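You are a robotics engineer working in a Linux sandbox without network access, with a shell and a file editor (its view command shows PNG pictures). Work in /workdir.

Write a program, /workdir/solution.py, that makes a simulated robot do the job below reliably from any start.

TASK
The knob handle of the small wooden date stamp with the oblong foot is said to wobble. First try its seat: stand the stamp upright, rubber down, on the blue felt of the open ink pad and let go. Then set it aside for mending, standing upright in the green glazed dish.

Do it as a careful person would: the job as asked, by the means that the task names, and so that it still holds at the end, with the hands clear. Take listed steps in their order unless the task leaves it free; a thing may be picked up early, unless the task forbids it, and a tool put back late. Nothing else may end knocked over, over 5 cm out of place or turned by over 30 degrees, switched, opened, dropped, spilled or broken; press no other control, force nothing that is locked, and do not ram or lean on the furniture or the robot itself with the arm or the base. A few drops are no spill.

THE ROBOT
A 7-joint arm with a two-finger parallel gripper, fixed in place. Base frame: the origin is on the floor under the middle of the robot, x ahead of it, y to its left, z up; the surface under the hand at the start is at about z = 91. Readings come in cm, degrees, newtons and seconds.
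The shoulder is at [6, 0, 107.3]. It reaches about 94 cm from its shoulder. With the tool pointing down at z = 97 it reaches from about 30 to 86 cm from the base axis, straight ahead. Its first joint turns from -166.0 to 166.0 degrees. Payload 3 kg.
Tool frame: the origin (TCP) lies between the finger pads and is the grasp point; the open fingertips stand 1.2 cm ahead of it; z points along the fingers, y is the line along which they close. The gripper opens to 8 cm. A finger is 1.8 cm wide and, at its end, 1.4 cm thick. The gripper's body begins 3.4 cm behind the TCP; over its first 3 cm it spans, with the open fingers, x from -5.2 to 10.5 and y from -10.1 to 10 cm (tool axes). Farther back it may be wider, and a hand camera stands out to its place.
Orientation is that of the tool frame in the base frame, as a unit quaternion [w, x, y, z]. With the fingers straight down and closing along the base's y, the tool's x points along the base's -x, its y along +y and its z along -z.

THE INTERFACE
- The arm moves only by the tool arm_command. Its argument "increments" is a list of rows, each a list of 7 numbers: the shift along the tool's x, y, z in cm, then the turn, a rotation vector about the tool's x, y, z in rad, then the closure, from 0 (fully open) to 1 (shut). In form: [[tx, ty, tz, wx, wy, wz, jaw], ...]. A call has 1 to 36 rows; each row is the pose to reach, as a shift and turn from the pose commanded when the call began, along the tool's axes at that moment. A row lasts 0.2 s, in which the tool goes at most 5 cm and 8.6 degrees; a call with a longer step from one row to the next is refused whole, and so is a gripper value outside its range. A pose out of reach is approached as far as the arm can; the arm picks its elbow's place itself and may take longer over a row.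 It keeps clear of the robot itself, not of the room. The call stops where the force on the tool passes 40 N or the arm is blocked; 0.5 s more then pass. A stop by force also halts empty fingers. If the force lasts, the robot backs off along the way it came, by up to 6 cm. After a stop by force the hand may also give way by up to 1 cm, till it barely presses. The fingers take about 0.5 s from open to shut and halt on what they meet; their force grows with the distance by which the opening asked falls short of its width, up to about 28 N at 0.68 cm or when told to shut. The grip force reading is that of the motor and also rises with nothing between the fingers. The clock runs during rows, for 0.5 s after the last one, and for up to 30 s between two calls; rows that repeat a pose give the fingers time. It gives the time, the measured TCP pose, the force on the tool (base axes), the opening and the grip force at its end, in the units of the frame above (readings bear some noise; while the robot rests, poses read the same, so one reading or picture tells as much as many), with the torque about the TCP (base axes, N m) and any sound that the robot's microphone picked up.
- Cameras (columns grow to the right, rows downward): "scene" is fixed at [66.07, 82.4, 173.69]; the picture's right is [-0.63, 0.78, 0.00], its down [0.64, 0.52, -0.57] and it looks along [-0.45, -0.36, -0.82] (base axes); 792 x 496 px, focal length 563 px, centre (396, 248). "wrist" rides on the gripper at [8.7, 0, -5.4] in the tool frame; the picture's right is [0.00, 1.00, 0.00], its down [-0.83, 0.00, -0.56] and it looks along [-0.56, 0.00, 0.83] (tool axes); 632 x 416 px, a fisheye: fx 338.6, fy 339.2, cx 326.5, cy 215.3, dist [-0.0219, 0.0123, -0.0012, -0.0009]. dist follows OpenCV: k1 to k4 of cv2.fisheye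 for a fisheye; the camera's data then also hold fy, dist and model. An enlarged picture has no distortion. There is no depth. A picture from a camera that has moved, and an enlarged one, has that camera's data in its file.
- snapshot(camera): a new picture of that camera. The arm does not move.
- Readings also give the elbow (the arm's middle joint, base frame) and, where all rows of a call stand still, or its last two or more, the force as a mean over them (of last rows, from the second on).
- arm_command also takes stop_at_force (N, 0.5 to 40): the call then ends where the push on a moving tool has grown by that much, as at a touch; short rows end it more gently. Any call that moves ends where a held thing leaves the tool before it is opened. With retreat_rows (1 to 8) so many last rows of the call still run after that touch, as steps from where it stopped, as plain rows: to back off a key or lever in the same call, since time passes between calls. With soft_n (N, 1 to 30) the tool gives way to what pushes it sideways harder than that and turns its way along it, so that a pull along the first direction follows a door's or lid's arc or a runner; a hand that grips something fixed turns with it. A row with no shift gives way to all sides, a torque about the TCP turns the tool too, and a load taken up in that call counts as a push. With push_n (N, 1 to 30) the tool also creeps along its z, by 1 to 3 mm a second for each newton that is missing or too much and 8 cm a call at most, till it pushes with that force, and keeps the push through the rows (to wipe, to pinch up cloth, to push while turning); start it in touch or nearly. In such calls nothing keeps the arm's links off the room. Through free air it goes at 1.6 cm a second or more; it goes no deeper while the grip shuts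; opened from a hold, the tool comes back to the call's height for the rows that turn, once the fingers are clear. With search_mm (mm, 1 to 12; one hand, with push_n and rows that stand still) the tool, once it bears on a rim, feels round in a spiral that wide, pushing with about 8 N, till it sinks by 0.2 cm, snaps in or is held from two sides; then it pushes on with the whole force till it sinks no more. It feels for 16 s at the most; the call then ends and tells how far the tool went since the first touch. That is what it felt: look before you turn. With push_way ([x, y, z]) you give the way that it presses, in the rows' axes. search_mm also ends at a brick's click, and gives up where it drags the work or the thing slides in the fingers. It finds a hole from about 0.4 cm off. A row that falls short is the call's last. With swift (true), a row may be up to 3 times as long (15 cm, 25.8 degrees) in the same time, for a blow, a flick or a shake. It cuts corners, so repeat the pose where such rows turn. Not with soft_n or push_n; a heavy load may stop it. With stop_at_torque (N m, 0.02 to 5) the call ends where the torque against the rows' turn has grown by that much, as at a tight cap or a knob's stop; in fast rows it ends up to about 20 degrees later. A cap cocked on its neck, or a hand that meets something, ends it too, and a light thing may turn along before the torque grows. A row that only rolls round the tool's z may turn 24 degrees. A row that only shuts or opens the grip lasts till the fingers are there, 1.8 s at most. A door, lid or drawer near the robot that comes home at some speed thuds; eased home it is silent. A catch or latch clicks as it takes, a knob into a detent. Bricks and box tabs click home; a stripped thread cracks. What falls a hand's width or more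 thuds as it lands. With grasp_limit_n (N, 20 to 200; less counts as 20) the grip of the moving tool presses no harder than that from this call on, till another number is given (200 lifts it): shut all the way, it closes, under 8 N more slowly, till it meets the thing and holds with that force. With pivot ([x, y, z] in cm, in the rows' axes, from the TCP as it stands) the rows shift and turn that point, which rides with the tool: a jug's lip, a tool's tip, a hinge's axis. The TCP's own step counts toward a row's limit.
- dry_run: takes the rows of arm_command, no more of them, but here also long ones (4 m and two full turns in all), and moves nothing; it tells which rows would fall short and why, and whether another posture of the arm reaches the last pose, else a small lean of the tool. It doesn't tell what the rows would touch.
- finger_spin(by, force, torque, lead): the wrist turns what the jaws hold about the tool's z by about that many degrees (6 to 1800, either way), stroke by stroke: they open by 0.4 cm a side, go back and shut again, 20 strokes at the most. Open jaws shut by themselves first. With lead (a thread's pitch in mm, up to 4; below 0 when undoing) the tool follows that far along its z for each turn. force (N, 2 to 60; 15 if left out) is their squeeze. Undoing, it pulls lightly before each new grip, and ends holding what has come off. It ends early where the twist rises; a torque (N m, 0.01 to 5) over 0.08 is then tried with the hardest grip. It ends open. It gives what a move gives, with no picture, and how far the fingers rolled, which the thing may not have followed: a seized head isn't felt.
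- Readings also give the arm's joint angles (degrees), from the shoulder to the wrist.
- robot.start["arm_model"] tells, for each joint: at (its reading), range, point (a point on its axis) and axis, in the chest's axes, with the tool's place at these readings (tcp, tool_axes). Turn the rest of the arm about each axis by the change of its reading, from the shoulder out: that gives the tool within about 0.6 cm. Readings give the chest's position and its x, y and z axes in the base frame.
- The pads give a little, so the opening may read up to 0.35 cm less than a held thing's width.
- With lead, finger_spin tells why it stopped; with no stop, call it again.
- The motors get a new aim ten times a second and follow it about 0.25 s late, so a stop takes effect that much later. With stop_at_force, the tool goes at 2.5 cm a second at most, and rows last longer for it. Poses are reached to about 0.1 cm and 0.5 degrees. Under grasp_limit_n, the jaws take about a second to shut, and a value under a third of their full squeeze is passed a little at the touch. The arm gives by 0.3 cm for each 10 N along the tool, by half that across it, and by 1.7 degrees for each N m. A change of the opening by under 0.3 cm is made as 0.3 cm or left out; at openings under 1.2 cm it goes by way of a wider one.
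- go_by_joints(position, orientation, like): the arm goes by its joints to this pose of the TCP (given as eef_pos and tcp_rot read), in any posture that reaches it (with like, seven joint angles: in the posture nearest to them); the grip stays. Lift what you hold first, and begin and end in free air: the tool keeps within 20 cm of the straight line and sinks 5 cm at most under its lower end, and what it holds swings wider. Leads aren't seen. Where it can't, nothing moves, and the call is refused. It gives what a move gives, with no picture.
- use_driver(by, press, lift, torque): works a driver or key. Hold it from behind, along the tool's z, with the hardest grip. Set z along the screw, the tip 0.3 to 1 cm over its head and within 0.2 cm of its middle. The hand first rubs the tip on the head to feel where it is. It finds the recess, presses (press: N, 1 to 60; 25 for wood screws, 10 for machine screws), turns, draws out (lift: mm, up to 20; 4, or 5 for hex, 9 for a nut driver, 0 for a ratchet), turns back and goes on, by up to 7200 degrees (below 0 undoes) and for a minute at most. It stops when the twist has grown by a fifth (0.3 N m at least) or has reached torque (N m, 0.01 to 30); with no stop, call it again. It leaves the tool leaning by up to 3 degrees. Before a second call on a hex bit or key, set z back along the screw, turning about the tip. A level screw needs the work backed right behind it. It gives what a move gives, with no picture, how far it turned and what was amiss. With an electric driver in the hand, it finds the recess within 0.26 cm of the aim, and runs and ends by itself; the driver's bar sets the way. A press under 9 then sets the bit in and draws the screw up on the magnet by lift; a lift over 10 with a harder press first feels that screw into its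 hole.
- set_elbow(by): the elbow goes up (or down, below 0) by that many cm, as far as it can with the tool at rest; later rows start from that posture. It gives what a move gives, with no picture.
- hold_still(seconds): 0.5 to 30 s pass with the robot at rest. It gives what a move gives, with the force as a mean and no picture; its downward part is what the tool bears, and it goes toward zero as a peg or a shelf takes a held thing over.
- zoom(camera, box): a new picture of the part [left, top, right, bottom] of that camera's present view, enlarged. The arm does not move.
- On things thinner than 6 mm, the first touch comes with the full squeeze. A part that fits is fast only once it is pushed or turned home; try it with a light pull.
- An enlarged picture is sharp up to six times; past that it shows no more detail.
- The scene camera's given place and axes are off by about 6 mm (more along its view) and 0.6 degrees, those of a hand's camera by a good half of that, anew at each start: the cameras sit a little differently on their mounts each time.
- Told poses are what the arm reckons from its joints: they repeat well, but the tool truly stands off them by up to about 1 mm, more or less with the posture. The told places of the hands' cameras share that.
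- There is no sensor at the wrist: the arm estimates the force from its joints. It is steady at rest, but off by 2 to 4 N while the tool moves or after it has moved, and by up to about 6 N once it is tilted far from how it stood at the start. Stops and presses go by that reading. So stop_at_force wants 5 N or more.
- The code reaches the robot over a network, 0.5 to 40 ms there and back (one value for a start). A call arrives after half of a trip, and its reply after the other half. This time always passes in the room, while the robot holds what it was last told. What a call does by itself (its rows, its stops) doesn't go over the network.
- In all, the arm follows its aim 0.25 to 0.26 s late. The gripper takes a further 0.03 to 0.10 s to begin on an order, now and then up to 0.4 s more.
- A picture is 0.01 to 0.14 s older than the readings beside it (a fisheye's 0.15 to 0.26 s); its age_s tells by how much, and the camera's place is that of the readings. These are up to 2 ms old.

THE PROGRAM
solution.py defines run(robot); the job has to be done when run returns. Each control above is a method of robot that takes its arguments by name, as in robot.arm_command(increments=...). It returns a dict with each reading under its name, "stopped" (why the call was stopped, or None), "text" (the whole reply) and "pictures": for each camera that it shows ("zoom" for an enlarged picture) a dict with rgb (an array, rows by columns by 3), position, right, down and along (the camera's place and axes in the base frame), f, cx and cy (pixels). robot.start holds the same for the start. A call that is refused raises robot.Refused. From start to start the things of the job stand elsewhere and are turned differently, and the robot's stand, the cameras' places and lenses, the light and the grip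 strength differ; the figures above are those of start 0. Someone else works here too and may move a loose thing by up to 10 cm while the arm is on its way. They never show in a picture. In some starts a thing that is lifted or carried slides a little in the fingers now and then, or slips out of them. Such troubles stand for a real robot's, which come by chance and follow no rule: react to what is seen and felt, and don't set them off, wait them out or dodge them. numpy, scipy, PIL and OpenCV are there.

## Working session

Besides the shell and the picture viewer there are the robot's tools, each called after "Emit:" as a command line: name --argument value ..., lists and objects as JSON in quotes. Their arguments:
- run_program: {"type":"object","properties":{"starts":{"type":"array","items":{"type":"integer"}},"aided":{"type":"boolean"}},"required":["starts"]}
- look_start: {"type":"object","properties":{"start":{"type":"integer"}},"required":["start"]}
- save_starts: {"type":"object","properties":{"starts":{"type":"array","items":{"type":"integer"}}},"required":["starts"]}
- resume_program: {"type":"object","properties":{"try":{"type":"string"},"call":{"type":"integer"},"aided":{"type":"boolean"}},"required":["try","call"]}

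Start 0 reads:
clock: 0.0
eef_pos: [8.38, 45.47, 112.83]
tcp_rot: [0.0, 0.0, 1.0, 0.0]
ft_force: [0.0, 0.0, 0.0]
moment: [0.0, 0.0, 0.0]
finger_gap: 8.0
finger_force: 0.1
joint angles: [65.5, -19.4, 19.3, 129.6, 6.8, 68.9, 81.4]
elbow: [2.22, -1.7, 139.7]
chest position: [0.02, 0.01, 107.3]
chest axes: [[1.0, 0.0, 0.0], [0.0, 1.0, 0.0], [0.0, 0.0, 1.0]]
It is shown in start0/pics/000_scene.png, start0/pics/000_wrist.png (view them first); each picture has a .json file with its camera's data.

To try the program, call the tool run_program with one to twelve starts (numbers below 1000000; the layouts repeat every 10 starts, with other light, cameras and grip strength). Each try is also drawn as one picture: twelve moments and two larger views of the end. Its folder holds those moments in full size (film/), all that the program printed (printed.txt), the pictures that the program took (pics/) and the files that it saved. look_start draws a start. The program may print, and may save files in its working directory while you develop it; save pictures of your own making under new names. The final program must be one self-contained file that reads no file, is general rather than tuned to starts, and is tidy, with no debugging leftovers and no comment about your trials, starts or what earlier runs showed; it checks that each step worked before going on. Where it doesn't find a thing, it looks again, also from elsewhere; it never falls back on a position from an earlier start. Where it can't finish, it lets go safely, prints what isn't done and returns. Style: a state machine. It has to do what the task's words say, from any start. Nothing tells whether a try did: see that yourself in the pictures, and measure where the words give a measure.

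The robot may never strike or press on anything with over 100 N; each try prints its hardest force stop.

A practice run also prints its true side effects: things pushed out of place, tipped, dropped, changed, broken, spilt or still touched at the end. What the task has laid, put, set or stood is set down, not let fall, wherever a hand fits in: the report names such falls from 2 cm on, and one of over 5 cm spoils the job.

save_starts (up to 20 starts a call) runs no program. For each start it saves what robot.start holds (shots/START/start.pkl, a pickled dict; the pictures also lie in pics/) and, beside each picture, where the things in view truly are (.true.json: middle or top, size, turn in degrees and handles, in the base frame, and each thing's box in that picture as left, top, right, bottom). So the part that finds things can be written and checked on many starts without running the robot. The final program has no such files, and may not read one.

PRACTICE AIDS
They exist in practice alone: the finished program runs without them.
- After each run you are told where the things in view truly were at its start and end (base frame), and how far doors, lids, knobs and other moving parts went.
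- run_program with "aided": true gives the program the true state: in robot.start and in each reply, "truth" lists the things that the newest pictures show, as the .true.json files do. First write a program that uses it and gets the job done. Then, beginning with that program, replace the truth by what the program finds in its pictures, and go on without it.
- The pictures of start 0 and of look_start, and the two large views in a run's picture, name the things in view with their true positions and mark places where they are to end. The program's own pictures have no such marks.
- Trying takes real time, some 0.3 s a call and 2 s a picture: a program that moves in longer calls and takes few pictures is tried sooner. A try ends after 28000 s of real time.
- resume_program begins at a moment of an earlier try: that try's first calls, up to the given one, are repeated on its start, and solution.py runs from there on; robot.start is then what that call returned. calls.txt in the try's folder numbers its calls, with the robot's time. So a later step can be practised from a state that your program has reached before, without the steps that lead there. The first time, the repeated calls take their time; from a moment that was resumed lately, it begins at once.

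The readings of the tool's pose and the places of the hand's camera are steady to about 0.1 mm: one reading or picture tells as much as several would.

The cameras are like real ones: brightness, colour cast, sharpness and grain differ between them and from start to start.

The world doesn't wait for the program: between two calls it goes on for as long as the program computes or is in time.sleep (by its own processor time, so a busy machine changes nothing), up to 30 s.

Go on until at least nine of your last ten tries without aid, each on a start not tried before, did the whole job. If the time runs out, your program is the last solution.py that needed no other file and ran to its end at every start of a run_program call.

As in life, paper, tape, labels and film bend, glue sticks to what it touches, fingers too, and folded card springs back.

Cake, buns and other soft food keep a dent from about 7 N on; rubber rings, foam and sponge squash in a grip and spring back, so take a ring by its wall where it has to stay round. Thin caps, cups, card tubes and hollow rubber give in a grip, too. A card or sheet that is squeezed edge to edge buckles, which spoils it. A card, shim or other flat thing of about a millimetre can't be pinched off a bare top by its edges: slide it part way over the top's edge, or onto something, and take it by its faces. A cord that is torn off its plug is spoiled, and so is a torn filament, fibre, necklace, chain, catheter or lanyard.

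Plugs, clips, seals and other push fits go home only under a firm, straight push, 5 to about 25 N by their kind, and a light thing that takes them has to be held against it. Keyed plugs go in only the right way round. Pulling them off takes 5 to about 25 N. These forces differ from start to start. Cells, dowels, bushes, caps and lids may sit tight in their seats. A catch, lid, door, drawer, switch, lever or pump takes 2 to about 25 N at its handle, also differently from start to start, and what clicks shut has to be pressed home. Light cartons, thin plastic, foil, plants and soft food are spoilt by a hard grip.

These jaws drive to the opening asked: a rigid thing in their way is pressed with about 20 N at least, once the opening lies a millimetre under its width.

```bash
cd /workdir; ls -laR . | head -50; cat start0/pics/*.json
```

```text
.:
total 16
drwxr-xr-x  4 agent agent 4096 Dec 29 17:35 .
drwxr-xr-x 22 root  root  4096 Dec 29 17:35 ..
drwxr-xr-x  2 agent agent 4096 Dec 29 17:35 pics
drwxr-xr-x  3 agent agent 4096 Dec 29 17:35 start0

./pics:
total 8
drwxr-xr-x 2 agent agent 4096 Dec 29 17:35 .
drwxr-xr-x 4 agent agent 4096 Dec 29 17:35 ..

./start0:
total 12
drwxr-xr-x 3 agent agent 4096 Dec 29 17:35 .
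drwxr-xr-x 4 agent agent 4096 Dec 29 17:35 ..
drwxr-xr-x 2 agent agent 4096 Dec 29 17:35 pics

./start0/pics:
total 1232
drwxr-xr-x 2 agent agent   4096 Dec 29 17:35 .
drwxr-xr-x 3 agent agent   4096 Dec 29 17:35 ..
-rw-r--r-- 1 agent agent    195 Jan  1  1970 000_scene.json
-rw-r--r-- 1 agent agent 802385 Jan  1  1970 000_scene.png
-rw-r--r-- 1 agent agent    271 Jan  1  1970 000_wrist.json
-rw-r--r-- 1 agent agent 439837 Jan  1  1970 000_wrist.png
{"position": [66.07, 82.4, 173.69], "right": [-0.6309, 0.7758, 0.0], "down": [0.6352, 0.5166, -0.5741], "along": [-0.4454, -0.3623, -0.8188], "f": 563.1, "cx": 396.0, "cy": 248.0, "age_s": 0.021}{"position": [-0.15, 45.34, 118.2], "right": [-0.0003, 1.0, 0.0006], "down": [0.8275, -0.0001, 0.5615], "along": [0.5615, 0.0007, -0.8275], "f": 338.6, "cx": 326.5, "cy": 215.3, "fy": 339.2, "dist": [-0.0219, 0.0123, -0.0012, -0.0009], "model": "fisheye", "age_s": 0.179}
```

View /workdir/start0/pics/000_scene.png

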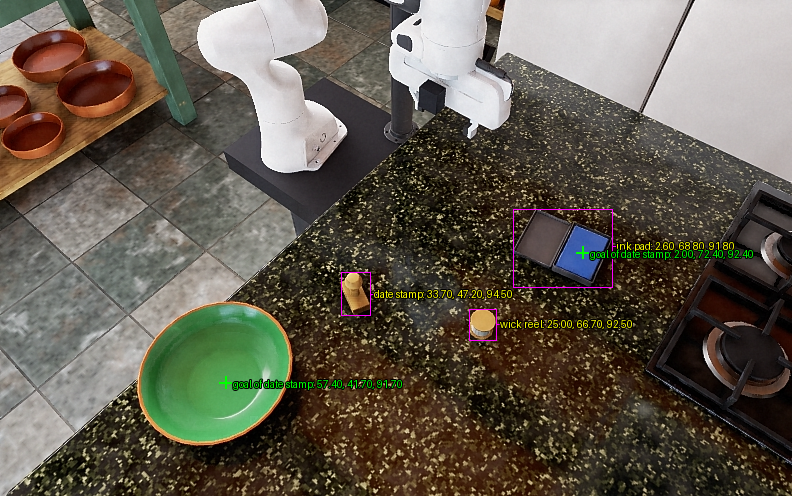

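View /workdir/start0/pics/000_wrist.png

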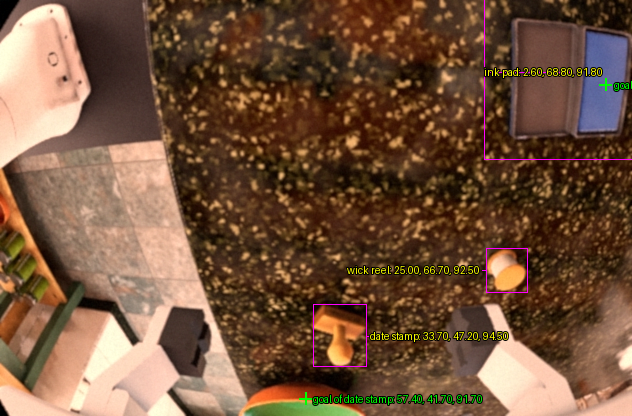

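Emit:
save_starts --starts '[0,1,2,3,4,5,6,7,8,9,10,11,12,13,14,15,16,17,18,19]'

```text
shots/0: start.pkl, pics/000_scene.true.json, pics/000_wrist.true.json
shots/1: start.pkl, pics/000_scene.true.json, pics/000_wrist.true.json
shots/2: start.pkl, pics/000_scene.true.json, pics/000_wrist.true.json
shots/3: start.pkl, pics/000_scene.true.json, pics/000_wrist.true.json
shots/4: start.pkl, pics/000_scene.true.json, pics/000_wrist.true.json
shots/5: start.pkl, pics/000_scene.true.json, pics/000_wrist.true.json
shots/6: start.pkl, pics/000_scene.true.json, pics/000_wrist.true.json
shots/7: start.pkl, pics/000_scene.true.json, pics/000_wrist.true.json
shots/8: start.pkl, pics/000_scene.true.json, pics/000_wrist.true.json
shots/9: start.pkl, pics/000_scene.true.json, pics/000_wrist.true.json
shots/10: start.pkl, pics/000_scene.true.json, pics/000_wrist.true.json
shots/11: start.pkl, pics/000_scene.true.json, pics/000_wrist.true.json
shots/12: start.pkl, pics/000_scene.true.json, pics/000_wrist.true.json
shots/13: start.pkl, pics/000_scene.true.json, pics/000_wrist.true.json
shots/14: start.pkl, pics/000_scene.true.json, pics/000_wrist.true.json
shots/15: start.pkl, pics/000_scene.true.json, pics/000_wrist.true.json
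shots/16: start.pkl, pics/000_scene.true.json, pics/000_wrist.true.json
shots/17: start.pkl, pics/000_scene.true.json, pics/000_wrist.true.json
shots/18: start.pkl, pics/000_scene.true.json, pics/000_wrist.true.json
shots/19: start.pkl, pics/000_scene.true.json, pics/000_wrist.true.json
```

```bash
cd /workdir; ls shots/0 shots/0/pics; cat shots/0/pics/*.true.json; python -c "
import pickle
d=pickle.load(open('shots/0/start.pkl','rb'))
for k,v in d.items():
    if k=='pictures':
        for c,p in v.items(): print(c,{a:(b if a!='rgb' else b.shape) for a,b in p.items()})
    else: print(k,v)
"; nproc; python -c "import cv2,scipy,numpy,sys;print(cv2.__version__,scipy.__version__,numpy.__version__,sys.version)"
```

```text
shots/0:
pics
start.pkl

shots/0/pics:
000_scene.json
000_scene.png
000_scene.true.json
000_wrist.json
000_wrist.png
000_wrist.true.json
{"time_s": 0.0, "things": [{"name": "date stamp", "centre": [33.7, 47.2, 94.5], "size": [6.0, 3.0, 7.0], "yaw": -117.0, "tilt": 0, "foot_top_z": [91.0, 98.0], "handles": [[33.7, 47.2, 96.2]], "box": [341, 272, 370, 315]}, {"name": "ink pad", "top": [2.0, 72.4, 92.4], "size": [9.6, 5.8], "yaw": -171.0}, {"name": "quince bowl", "top": [57.4, 41.7, 91.7], "size": [10.0, 10.0], "yaw": -31.0}, {"name": "ink pad", "centre": [2.6, 68.8, 91.8], "size": [11.0, 14.4, 1.6], "yaw": -171.0, "tilt": 0, "foot_top_z": [91.0, 92.6], "box": [513, 209, 612, 287]}, {"name": "wick reel", "centre": [25.0, 66.7, 92.5], "size": [4.0, 4.0, 3.0], "yaw": 0.0, "tilt": 0, "foot_top_z": [91.0, 94.0], "box": [469, 309, 496, 340]}]}{"time_s": 0.0, "things": [{"name": "date stamp", "centre": [33.7, 47.2, 94.5], "size": [6.0, 3.0, 7.0], "yaw": -117.0, "tilt": 0, "foot_top_z": [91.0, 98.0], "handles": [[33.7, 47.2, 96.2]], "box": [313, 304, 366, 366]},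 {"name": "ink pad", "top": [2.0, 72.4, 92.4], "size": [9.6, 5.8], "yaw": -171.0}, {"name": "quince bowl", "top": [57.4, 41.7, 91.7], "size": [10.0, 10.0], "yaw": -31.0}, {"name": "ink pad", "centre": [2.6, 68.8, 91.8], "size": [11.0, 14.4, 1.6], "yaw": -171.0, "tilt": 0, "foot_top_z": [91.0, 92.6], "box": [484, -15, 656, 159]}, {"name": "wick reel", "centre": [25.0, 66.7, 92.5], "size": [4.0, 4.0, 3.0], "yaw": 0.0, "tilt": 0, "foot_top_z": [91.0, 94.0], "box": [486, 248, 527, 292]}]}stopped None
text clock: 0.0
eef_pos: [8.38, 45.47, 112.83]
tcp_rot: [0.0, 0.0, 1.0, 0.0]
ft_force: [0.0, 0.0, 0.0]
moment: [0.0, 0.0, 0.0]
finger_gap: 8.0
finger_force: 0.1
joint angles: [65.5, -19.4, 19.3, 129.6, 6.8, 68.9, 81.4]
elbow: [2.22, -1.7, 139.7]
chest position: [0.02, 0.01, 107.3]
chest axes: [[1.0, 0.0, 0.0], [0.0, 1.0, 0.0], [0.0, 0.0, 1.0]]
clock 0.0
eef_pos [8.38, 45.47, 112.83]
tcp_rot [0.0, 0.0, 1.0, 0.0]
ft_force [0.0, 0.0, 0.0]
moment [0.0, 0.0, 0.0]
finger_gap 8.0
finger_force 0.1
joint angles [65.5, -19.4, 19.3, 129.6, 6.8, 68.9, 81.4]
elbow [2.22, -1.7, 139.7]
chest position [0.02, 0.01, 107.3]
chest axes [[1.0, 0.0, 0.0], [0.0, 1.0, 0.0], [0.0, 0.0, 1.0]]
scene {'position': array([ 66.07,  82.4 , 173.69]), 'right': array([-0.6309,  0.7758,  0.    ]), 'down': array([ 0.6352,  0.5166, -0.5741]), 'along': array([-0.4454, -0.3623, -0.8188]), 'f': 563.1, 'cx': 396.0, 'cy': 248.0, 'age_s': 0.021, 'rgb': (496, 792, 3)}
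wrist {'position': array([ -0.15,  45.34, 118.2 ]), 'right': array([-3.e-04,  1.e+00,  6.e-04]), 'down': array([ 8.275e-01, -1.000e-04,  5.615e-01]), 'along': array([ 5.615e-01,  7.000e-04, -8.275e-01]), 'f': 338.6, 'cx': 326.5, 'cy': 215.3, 'fy': 339.2, 'dist': array([-0.0219,  0.0123, -0.0012, -0.0009]), 'model': 'fisheye', 'age_s': 0.179, 'rgb': (416, 632, 3)}
arm_model {'at': [65.48, -19.37, 19.34, 129.58, 6.76, 68.89, 81.36], 'range': [[-164.0, 164.0], [-99.0, 99.0], [-164.0, 164.0], [6.0, 174.0], [-164.0, 164.0], [-33.0, 179.0], [-209.0, 119.0]], 'point': [[6.0, 0.0, 0.0], [6.0, 0.0, 0.0], [1.65, -9.54, 29.81], [2.21, -1.72, 32.39], [7.08, 36.76, 26.22], [7.08, 36.76, 26.22], [8.4, 45.46, 15.52]], 'axis': [[0.0, 0.0, 1.0], [-0.9098, 0.4149, 0.0], [-0.1377, -0.3018, 0.9434], [-0.9881, 0.1073, -0.1098], [0.1402, 0.9224, -0.3599], [-0.9887, 0.1502, 0.0], [0.0001, 0.0003, -1.0]], 'slides': [False, False, False, False, False, False, False], 'tcp': [8.4, 45.46, 5.52], 'tool_axes': [[-1.0, -0.0001, -0.0001], [-0.0001, 1.0, 0.0003], [0.0001, 0.0003, -1.0]]}
2
4.12.0 1.16.1 2.3.5 3.13.15 (main, Aug  5 2026, 12:25:43) [GCC 15.3.0]
```

```bash
cd /workdir; mkdir -p dev; python -c "
import pickle,cv2,numpy as np
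for cam,cols in (('scene',2),('wrist',2)):
  for g,ss in enumerate(([0,1,2,3,4,5],[6,7,8,9,10,11])):
    ims=[]
    for s in ss:
        d=pickle.load(open(f'shots/{s}/start.pkl','rb'))
        im=d['pictures'][cam]['rgb'][:,:,::-1].copy()
        cv2.putText(im,str(s),(5,25),0,1,(0,255,255),2)
        print(cam,s,im.shape)
        ims.append(im)
    H=max(i.shape[0] for i in ims);W=max(i.shape[1] for i in ims)
    ims=[np.pad(i,((0,H-i.shape[0]),(0,W-i.shape[1]),(0,0))) for i in ims]
    cv2.imwrite(f'dev/{cam}{g}.png',np.vstack([np.hstack(ims[i:i+2]) for i in range(0,6,2)]))
"
```

```text
scene 0 (496, 792, 3)
scene 1 (496, 792, 3)
scene 2 (496, 792, 3)
scene 3 (496, 792, 3)
scene 4 (496, 792, 3)
scene 5 (496, 792, 3)
scene 6 (496, 792, 3)
scene 7 (496, 792, 3)
scene 8 (496, 792, 3)
scene 9 (496, 792, 3)
scene 10 (496, 792, 3)
scene 11 (496, 792, 3)
wrist 0 (416, 632, 3)
wrist 1 (416, 632, 3)
wrist 2 (416, 632, 3)
wrist 3 (416, 632, 3)
wrist 4 (416, 632, 3)
wrist 5 (416, 632, 3)
wrist 6 (416, 632, 3)
wrist 7 (416, 632, 3)
wrist 8 (416, 632, 3)
wrist 9 (416, 632, 3)
wrist 10 (416, 632, 3)
wrist 11 (416, 632, 3)
```

View /workdir/dev/scene0.png

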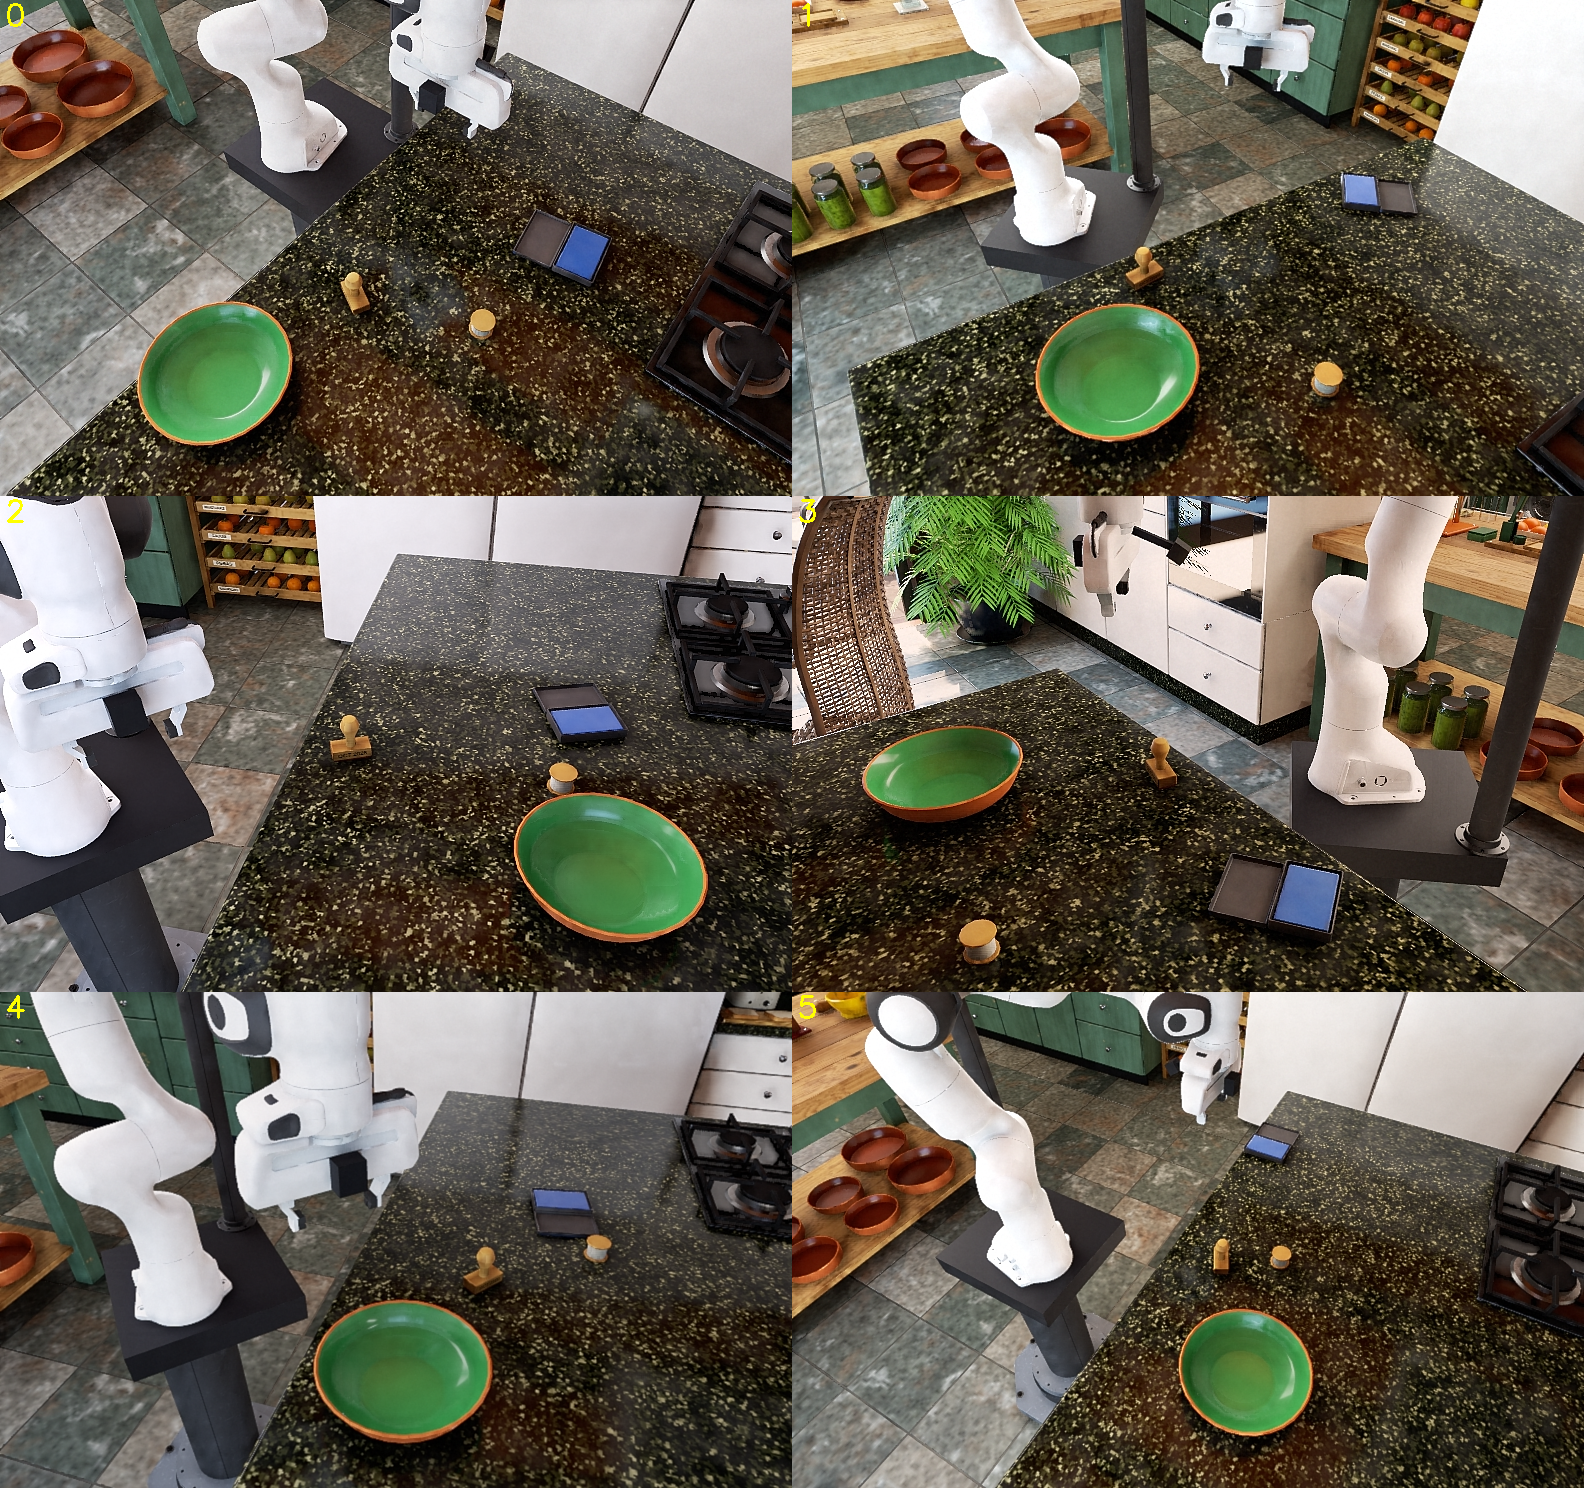

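View /workdir/dev/scene1.png

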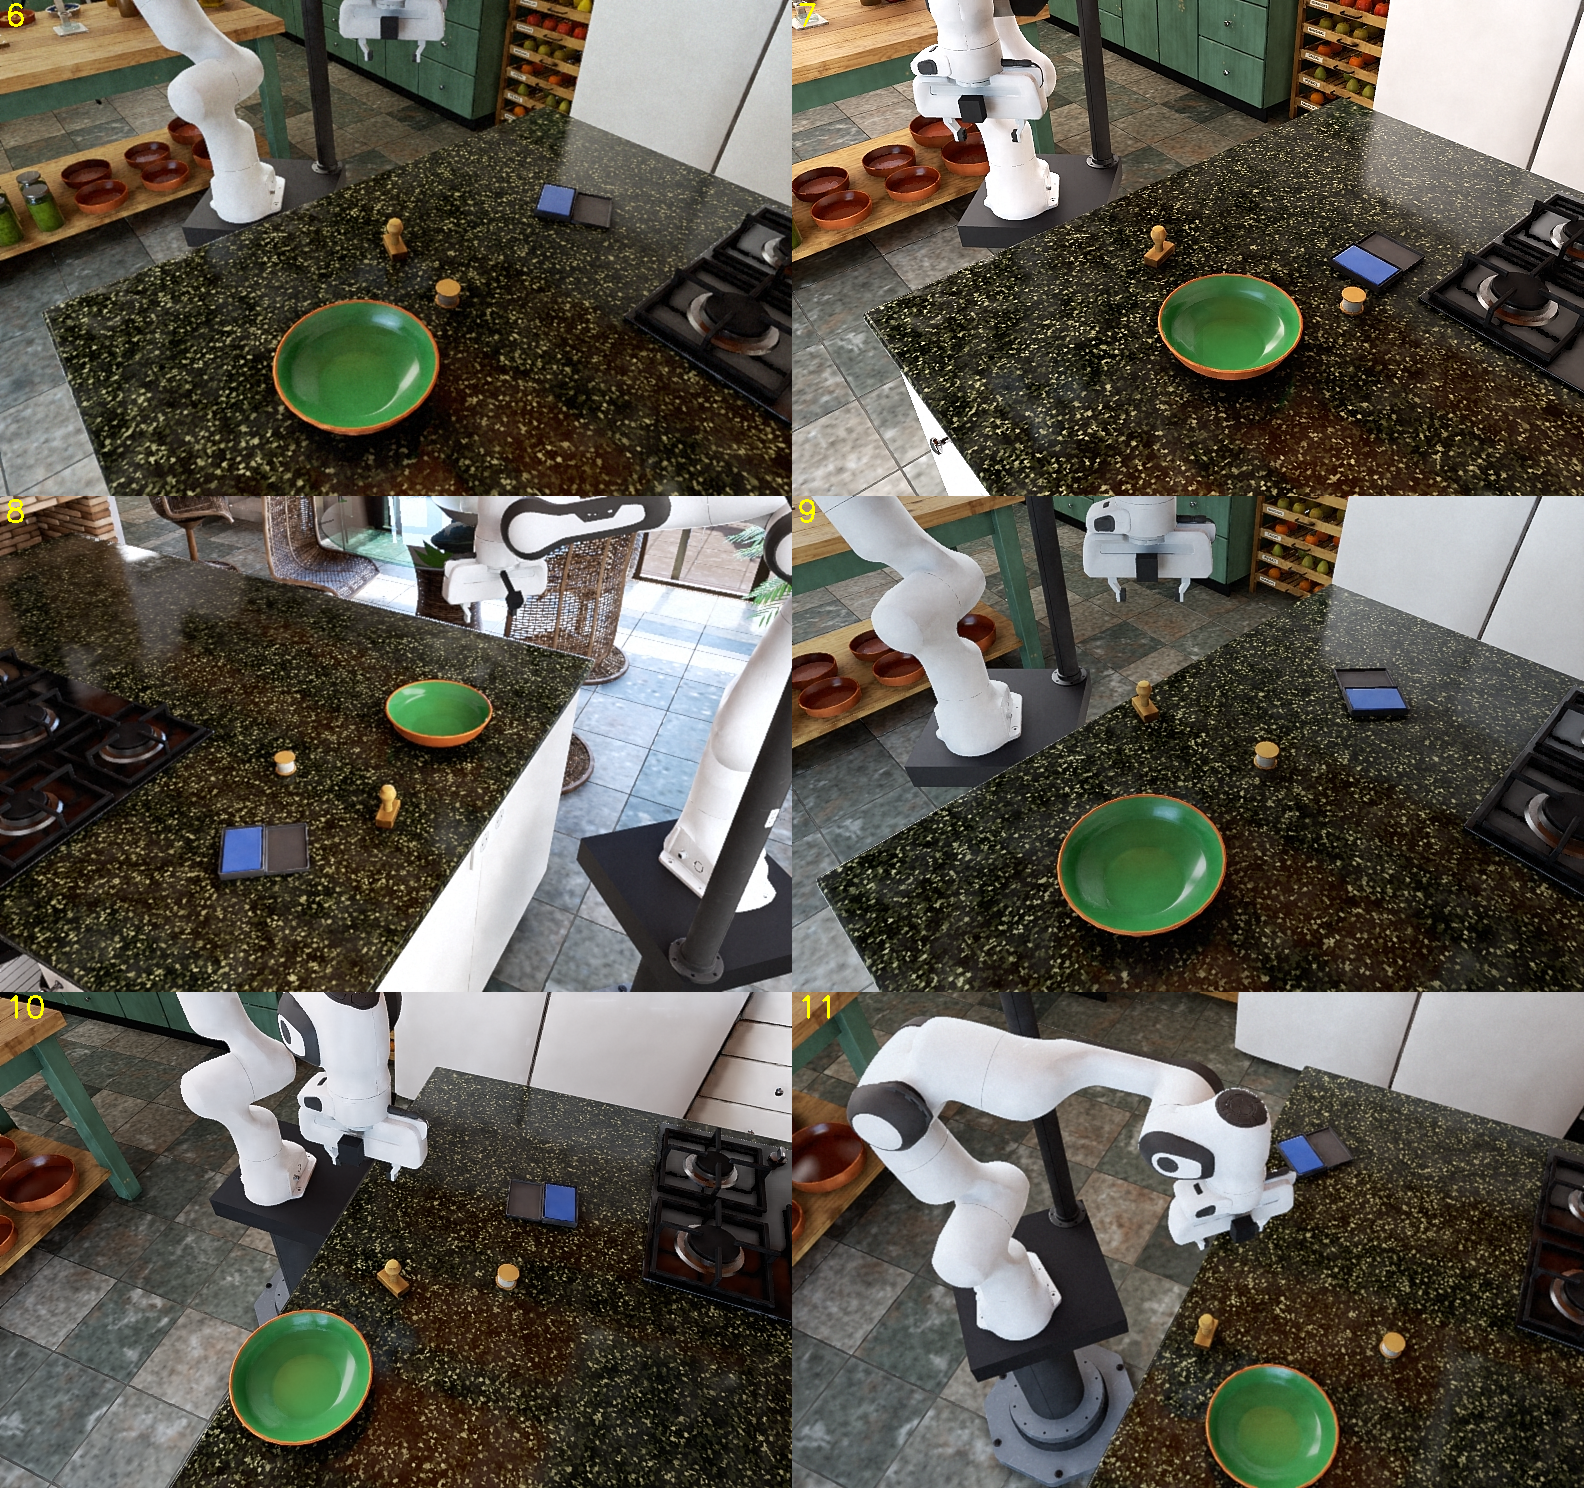

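```bash
cd /workdir; python -c "
import json,pickle
for s in range(20):
    d=pickle.load(open(f'shots/{s}/start.pkl','rb'))
    p=d['pictures']['scene']
    print('==',s,d['eef_pos'],d['tcp_rot'],'cam',p['position'],p['f'],d['joint angles'])
    if s>11: continue
    for t in json.load(open(f'shots/{s}/pics/000_scene.true.json'))['things']:
        print('   ',t['name'],t.get('centre',t.get('top')),t['size'],t['yaw'],t.get('tilt',''),t.get('handles',''))
"
```

```text
== 0 [8.38, 45.47, 112.83] [0.0, 0.0, 1.0, 0.0] cam [ 66.07  82.4  173.69] 563.1 [65.5, -19.4, 19.3, 129.6, 6.8, 68.9, 81.4]
    date stamp [33.7, 47.2, 94.5] [6.0, 3.0, 7.0] -117.0 0 [[33.7, 47.2, 96.2]]
    ink pad [2.0, 72.4, 92.4] [9.6, 5.8] -171.0  
    quince bowl [57.4, 41.7, 91.7] [10.0, 10.0] -31.0  
    ink pad [2.6, 68.8, 91.8] [11.0, 14.4, 1.6] -171.0 0 
    wick reel [25.0, 66.7, 92.5] [4.0, 4.0, 3.0] 0.0 0 
== 1 [-4.74, 44.77, 111.04] [0.0, 0.0, 1.0, 0.0] cam [ 97.08  54.57 158.04] 538.0 [62.5, -21.3, 37.1, 130.5, 13.7, 67.4, 92.3]
    date stamp [34.2, 32.8, 94.5] [6.0, 3.0, 7.0] 141.0 0 [[34.2, 32.8, 96.2]]
    ink pad [0.2, 69.4, 92.4] [9.6, 5.8] 3.0  
    quince bowl [56.2, 35.7, 91.7] [10.0, 10.0] 66.0  
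    ink pad [0.0, 73.0, 91.8] [11.0, 14.4, 1.6] 3.0 0 
== 2 [39.63, 10.86, 110.75] [0.002, -0.002, 1.0, 0.0] cam [102.82   4.46 156.84] 659.5 [16.8, -36.8, 1.0, 147.9, 0.6, 68.7, 17.2]
    date stamp [34.6, 40.9, 94.5] [6.0, 3.0, 7.0] 69.0 0 [[34.6, 40.9, 96.2]]
    ink pad [49.6, 75.9, 92.4] [9.6, 5.8] 65.0  
    quince bowl [73.8, 53.2, 91.7] [10.0, 10.0] 155.0  
== 3 [44.71, 22.88, 117.59] [0.0, 0.0, 1.0, 0.0] cam [ 22.12 115.49 149.67] 681.4 [27.5, -20.0, 2.7, 124.4, 1.0, 75.7, 29.8]
    date stamp [37.7, 29.5, 94.5] [6.0, 3.0, 7.0] 120.0 0 [[37.7, 29.5, 96.2]]
    ink pad [16.0, 54.1, 92.4] [9.6, 5.8] -101.0  
    quince bowl [67.5, 38.5, 91.7] [10.0, 10.0] 108.0  
    green glazed dish [67.5, 38.5, 94.1] [22.0, 22.0, 6.2] 108.0 0 
== 4 [48.36, 16.34, 115.22] [0.0, 0.001, 1.0, 0.001] cam [ 96.54  -3.84 148.52] 546.0 [19.1, -19.0, 1.7, 126.9, 0.7, 72.1, 20.7]
    date stamp [45.8, 42.0, 94.5] [6.0, 3.0, 7.0] 96.0 0 [[45.8, 42.0, 96.2]]
    ink pad [34.2, 69.8, 92.4] [9.6, 5.8] -125.0  
    quince bowl [58.0, 19.9, 91.7] [10.0, 10.0] 150.0  
    green glazed dish [58.0, 19.9, 94.1] [22.0, 22.0, 6.2] 150.0 0 
== 5 [37.68, 30.57, 112.48] [0.0, 0.0, 1.0, 0.001] cam [ 73.21 -46.76 167.58] 453.6 [43.6, -20.8, 0.3, 132.6, 0.1, 68.1, 43.9]
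    date stamp [51.6, 8.7, 94.5] [6.0, 3.0, 7.0] 116.0 0 [[51.6, 8.7, 96.2]]
    ink pad [46.0, 48.8, 92.4] [9.6, 5.8] 1.0  
    quince bowl [66.2, -13.0, 91.7] [10.0, 10.0] 122.0  
    ink pad [45.9, 52.4, 91.8] [11.0, 14.4, 1.6] 1.0 0 
    wick reel [62.4, 15.0, 92.5] [4.0, 4.0, 3.0] -90.0 0 
== 6 [10.19, 39.65, 116.58] [0.0, 0.001, 1.0, 0.0] cam [115.89  53.49 152.05] 529.8 [73.8, -29.5, 8.4, 133.7, 4.2, 75.6, 80.1]
    date stamp [40.6, 43.6, 94.5] [6.0, 3.0, 7.0] -157.0 0 [[40.6, 43.6, 96.2]]
    ink pad [21.9, 74.6, 92.4] [9.6, 5.8] -15.0  
    quince bowl [70.8, 41.9, 91.7] [10.0, 10.0] -82.0  
== 7 [49.51, 13.37, 116.84] [0.0, 0.0, 1.0, 0.0] cam [145.8   53.24 168.37] 681.4 [15.6, -19.0, 1.3, 124.5, 0.4, 74.4, 16.7]
    date stamp [47.9, 40.1, 94.5] [6.0, 3.0, 7.0] 152.0 0 [[47.9, 40.1, 96.2]]
    ink pad [49.3, 77.2, 92.4] [9.6, 5.8] 46.0  
    quince bowl [69.9, 53.4, 91.7] [10.0, 10.0] 4.0  
== 8 [40.36, 35.58, 116.1] [0.0, 0.0, 1.0, 0.0] cam [-73.48  86.46 172.97] 681.4 [44.3, -12.0, 1.5, 118.7, 0.3, 73.3, 45.7]
    date stamp [15.1, 63.6, 94.5] [6.0, 3.0, 7.0] -29.0 0 [[15.1, 63.6, 96.2]]
    ink pad [12.5, 89.4, 92.4] [9.6, 5.8] 173.0  
    quince bowl [38.5, 46.5, 91.7] [10.0, 10.0] 66.0  
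    green glazed dish [38.5, 46.5, 94.1] [22.0, 22.0, 6.2] 66.0 0 
== 9 [15.68, 40.81, 113.87] [0.0, -0.001, 1.0, 0.0] cam [ 97.42  46.85 156.12] 542.3 [76.5, -24.9, 0.2, 134.2, 0.1, 70.8, 76.4]
    date stamp [18.7, 39.1, 94.5] [6.0, 3.0, 7.0] -153.0 0 [[18.7, 39.1, 96.2]]
    ink pad [16.1, 82.9, 92.4] [9.6, 5.8] 91.0  
    quince bowl [55.6, 40.9, 91.7] [10.0, 10.0] -25.0  
    wick reel [32.0, 60.2, 92.5] [4.0, 4.0, 3.0] -45.0 0 
    green glazed dish [55.6, 40.9, 94.1] [22.0, 22.0, 6.2] -25.0 0 
== 10 [28.07, 40.21, 114.29] [0.0, 0.001, 1.0, 0.0] cam [ 81.29  67.75 168.78] 495.3 [60.9, -17.9, 0.3, 127.2, 0.1, 70.7, 61.2]
    date stamp [33.7, 47.2, 94.5] [6.0, 3.0, 7.0] -117.0 0 [[33.7, 47.2, 96.2]]
    ink pad [2.0, 72.4, 92.4] [9.6, 5.8] -171.0  
    quince bowl [57.4, 41.7, 91.7] [10.0, 10.0] -31.0  
    wick reel [25.0, 66.7, 92.5] [4.0, 4.0, 3.0] 0.0 0 
    green glazed dish [57.4, 41.7, 94.1] [22.0, 22.0, 6.2] -31.0 0 
== 11 [29.94, 38.2, 116.51] [0.0, 0.002, 1.0, 0.002] cam [ 88.67   8.41 207.86] 681.4 [55.1, -19.9, 2.4, 125.8, 1.0, 73.9, 57.3]
    date stamp [34.2, 32.8, 94.5] [6.0, 3.0, 7.0] 140.0 0 [[34.2, 32.8, 96.2]]
    ink pad [0.2, 69.4, 92.4] [9.6, 5.8] 3.0  
    quince bowl [56.2, 35.7, 91.7] [10.0, 10.0] 66.0  
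    green glazed dish [56.2, 35.7, 94.1] [22.0, 22.0, 6.2] 66.0 0 
    wick reel [49.1, 64.1, 92.5] [4.0, 4.0, 3.0] -45.0 0 
== 12 [29.9, 46.09, 119.45] [0.0, 0.0, 1.0, 0.0] cam [ 81.35   9.76 177.5 ] 681.4 [61.6, -7.8, 0.9, 109.3, 0.1, 78.5, 62.5]
== 13 [54.39, 4.43, 112.96] [-0.001, -0.002, 1.0, -0.001] cam [ 22.16 101.29 160.79] 681.4 [4.5, -12.7, 0.7, 124.1, 0.0, 68.8, 5.0]
== 14 [13.23, 37.75, 114.44] [0.0, 0.0, 1.0, 0.0] cam [ 91.85  -3.12 154.81] 526.2 [76.3, -31.6, 2.4, 138.6, 1.3, 72.9, 78.0]
== 15 [47.41, 26.96, 119.6] [0.0, 0.0, 1.0, 0.001] cam [112.99  20.34 169.83] 681.4 [32.2, -12.3, 0.8, 114.0, 0.2, 78.3, 32.9]
== 16 [24.79, 30.1, 116.44] [0.0, 0.0, 1.0, 0.0] cam [106.13  13.62 154.8 ] 500.2 [11.3, -47.4, 34.4, 138.5, 24.7, 84.0, 33.4]
== 17 [24.78, 30.54, 119.39] [0.0, 0.001, 1.0, 0.0] cam [ 94.5   58.78 172.37] 498.0 [70.7, -37.0, -9.3, 134.9, -5.6, 81.8, 64.2]
== 18 [-4.42, 41.2, 115.73] [0.0, 0.0, 1.0, 0.0] cam [ 77.71  61.75 163.92] 604.2 [70.0, -28.2, 28.7, 130.5, 13.6, 75.0, 92.2]
== 19 [48.35, 22.67, 116.58] [0.0, 0.0, 1.0, 0.0] cam [ -0.79 110.27 167.12] 515.3 [26.8, -14.6, 1.2, 120.6, 0.3, 73.9, 27.9]
```

View /workdir/dev/wrist0.png

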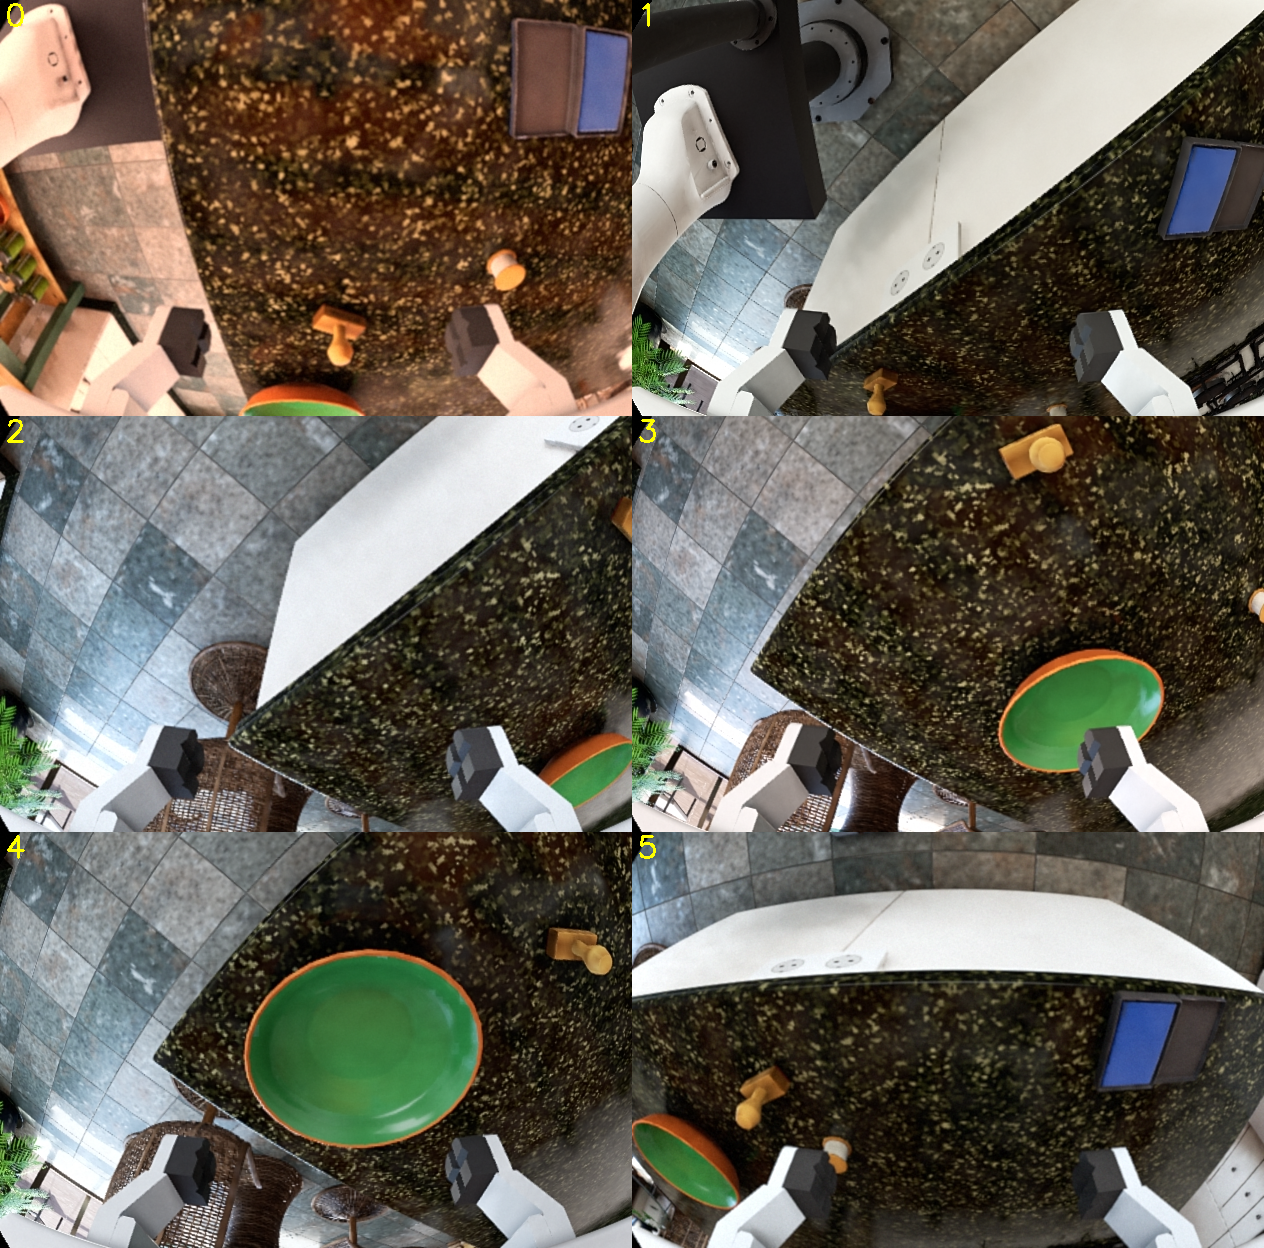

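```bash
cd /workdir; python -c "
import pickle,cv2,numpy as np
ims=[]
for s in range(12,20):
    d=pickle.load(open(f'shots/{s}/start.pkl','rb'))
    im=d['pictures']['scene']['rgb'][:,:,::-1].copy()
    cv2.putText(im,str(s),(5,25),0,1,(0,255,255),2)
    ims.append(cv2.resize(im,None,fx=.75,fy=.75,interpolation=cv2.INTER_AREA))
cv2.imwrite(f'dev/scene2.png',np.vstack([np.hstack(ims[i:i+2]) for i in range(0,8,2)]))
for s in range(20):
    d=pickle.load(open(f'shots/{s}/start.pkl','rb'))
    p=d['pictures']['wrist']
    print(s,np.round(p['position']-np.array(d['eef_pos']),2),p['along'],p['f'],p.get('fy'),p['cx'],p['cy'],p.get('dist'),p['rgb'].shape,d['chest position'])
"
```

```text
0 [-8.53 -0.13  5.37] [ 5.615e-01  7.000e-04 -8.275e-01] 338.6 339.2 326.5 215.3 [-0.0219  0.0123 -0.0012 -0.0009] (416, 632, 3) [0.02, 0.01, 107.3]
1 [-8.73 -0.12  5.37] [ 5.634e-01 -8.000e-04 -8.262e-01] 338.6 339.2 326.5 215.3 [-0.0219  0.0123 -0.0012 -0.0009] (416, 632, 3) [0.0, 0.0, 107.28]
2 [-8.58 -0.02  5.33] [ 0.5659  0.0023 -0.8245] 338.6 339.2 326.5 215.3 [-0.0219  0.0123 -0.0012 -0.0009] (416, 632, 3) [-0.01, -0.01, 107.32]
3 [-8.63 -0.11  5.38] [ 5.615e-01  5.000e-04 -8.276e-01] 338.6 339.2 326.5 215.3 [-0.0219  0.0123 -0.0012 -0.0009] (416, 632, 3) [0.01, 0.01, 107.29]
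4 [-8.55 -0.09  5.34] [ 0.5612  0.0011 -0.8277] 338.6 339.2 326.5 215.3 [-0.0219  0.0123 -0.0012 -0.0009] (416, 632, 3) [0.02, -0.01, 107.29]
5 [-8.65  0.12  5.36] [ 5.632e-01  4.000e-04 -8.263e-01] 338.6 339.2 326.5 215.3 [-0.0219  0.0123 -0.0012 -0.0009] (416, 632, 3) [0.02, 0.0, 107.3]
6 [-8.77  0.    5.37] [ 5.622e-01  2.000e-04 -8.270e-01] 338.6 339.2 326.5 215.3 [-0.0219  0.0123 -0.0012 -0.0009] (416, 632, 3) [0.02, 0.01, 107.31]
7 [-8.75 -0.06  5.36] [ 5.624e-01 -5.000e-04 -8.269e-01] 338.6 339.2 326.5 215.3 [-0.0219  0.0123 -0.0012 -0.0009] (416, 632, 3) [-0.0, 0.01, 107.31]
8 [-8.53 -0.1   5.37] [ 5.627e-01  1.000e-04 -8.267e-01] 338.6 339.2 326.5 215.3 [-0.0219  0.0123 -0.0012 -0.0009] (416, 632, 3) [0.0, -0.01, 107.3]
9 [-8.79 -0.05  5.39] [ 0.5631  0.0022 -0.8264] 338.6 339.2 326.5 215.3 [-0.0219  0.0123 -0.0012 -0.0009] (416, 632, 3) [0.01, 0.0, 107.29]
10 [-8.67  0.12  5.4 ] [ 0.5616 -0.0017 -0.8274] 338.6 339.2 326.5 215.3 [-0.0219  0.0123 -0.0012 -0.0009] (416, 632, 3) [-0.01, -0.01, 107.3]
11 [-8.58  0.01  5.35] [ 0.5614  0.002  -0.8276] 338.6 339.2 326.5 215.3 [-0.0219  0.0123 -0.0012 -0.0009] (416, 632, 3) [-0.01, -0.01, 107.3]
12 [-8.75  0.13  5.38] [ 5.615e-01 -7.000e-04 -8.275e-01] 338.6 339.2 326.5 215.3 [-0.0219  0.0123 -0.0012 -0.0009] (416, 632, 3) [0.01, 0.01, 107.3]
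13 [-8.7  -0.12  5.36] [ 5.607e-01  7.000e-04 -8.280e-01] 338.6 339.2 326.5 215.3 [-0.0219  0.0123 -0.0012 -0.0009] (416, 632, 3) [-0.02, -0.0, 107.29]
14 [-8.82  0.1   5.36] [ 5.620e-01  3.000e-04 -8.272e-01] 338.6 339.2 326.5 215.3 [-0.0219  0.0123 -0.0012 -0.0009] (416, 632, 3) [-0.0, 0.01, 107.3]
15 [-8.6  -0.09  5.35] [ 0.5631  0.001  -0.8264] 338.6 339.2 326.5 215.3 [-0.0219  0.0123 -0.0012 -0.0009] (416, 632, 3) [0.02, 0.01, 107.29]
16 [-8.54 -0.09  5.4 ] [ 0.5638  0.0011 -0.8259] 338.6 339.2 326.5 215.3 [-0.0219  0.0123 -0.0012 -0.0009] (416, 632, 3) [-0.01, 0.0, 107.3]
17 [-8.72 -0.06  5.37] [ 0.5627 -0.0013 -0.8267] 338.6 339.2 326.5 215.3 [-0.0219  0.0123 -0.0012 -0.0009] (416, 632, 3) [0.01, 0.0, 107.31]
18 [-8.62  0.12  5.37] [ 0.563   0.0009 -0.8264] 338.6 339.2 326.5 215.3 [-0.0219  0.0123 -0.0012 -0.0009] (416, 632, 3) [0.0, 0.01, 107.3]
19 [-8.55  0.03  5.36] [ 0.5615  0.0012 -0.8276] 338.6 339.2 326.5 215.3 [-0.0219  0.0123 -0.0012 -0.0009] (416, 632, 3) [-0.02, 0.0, 107.29]
```

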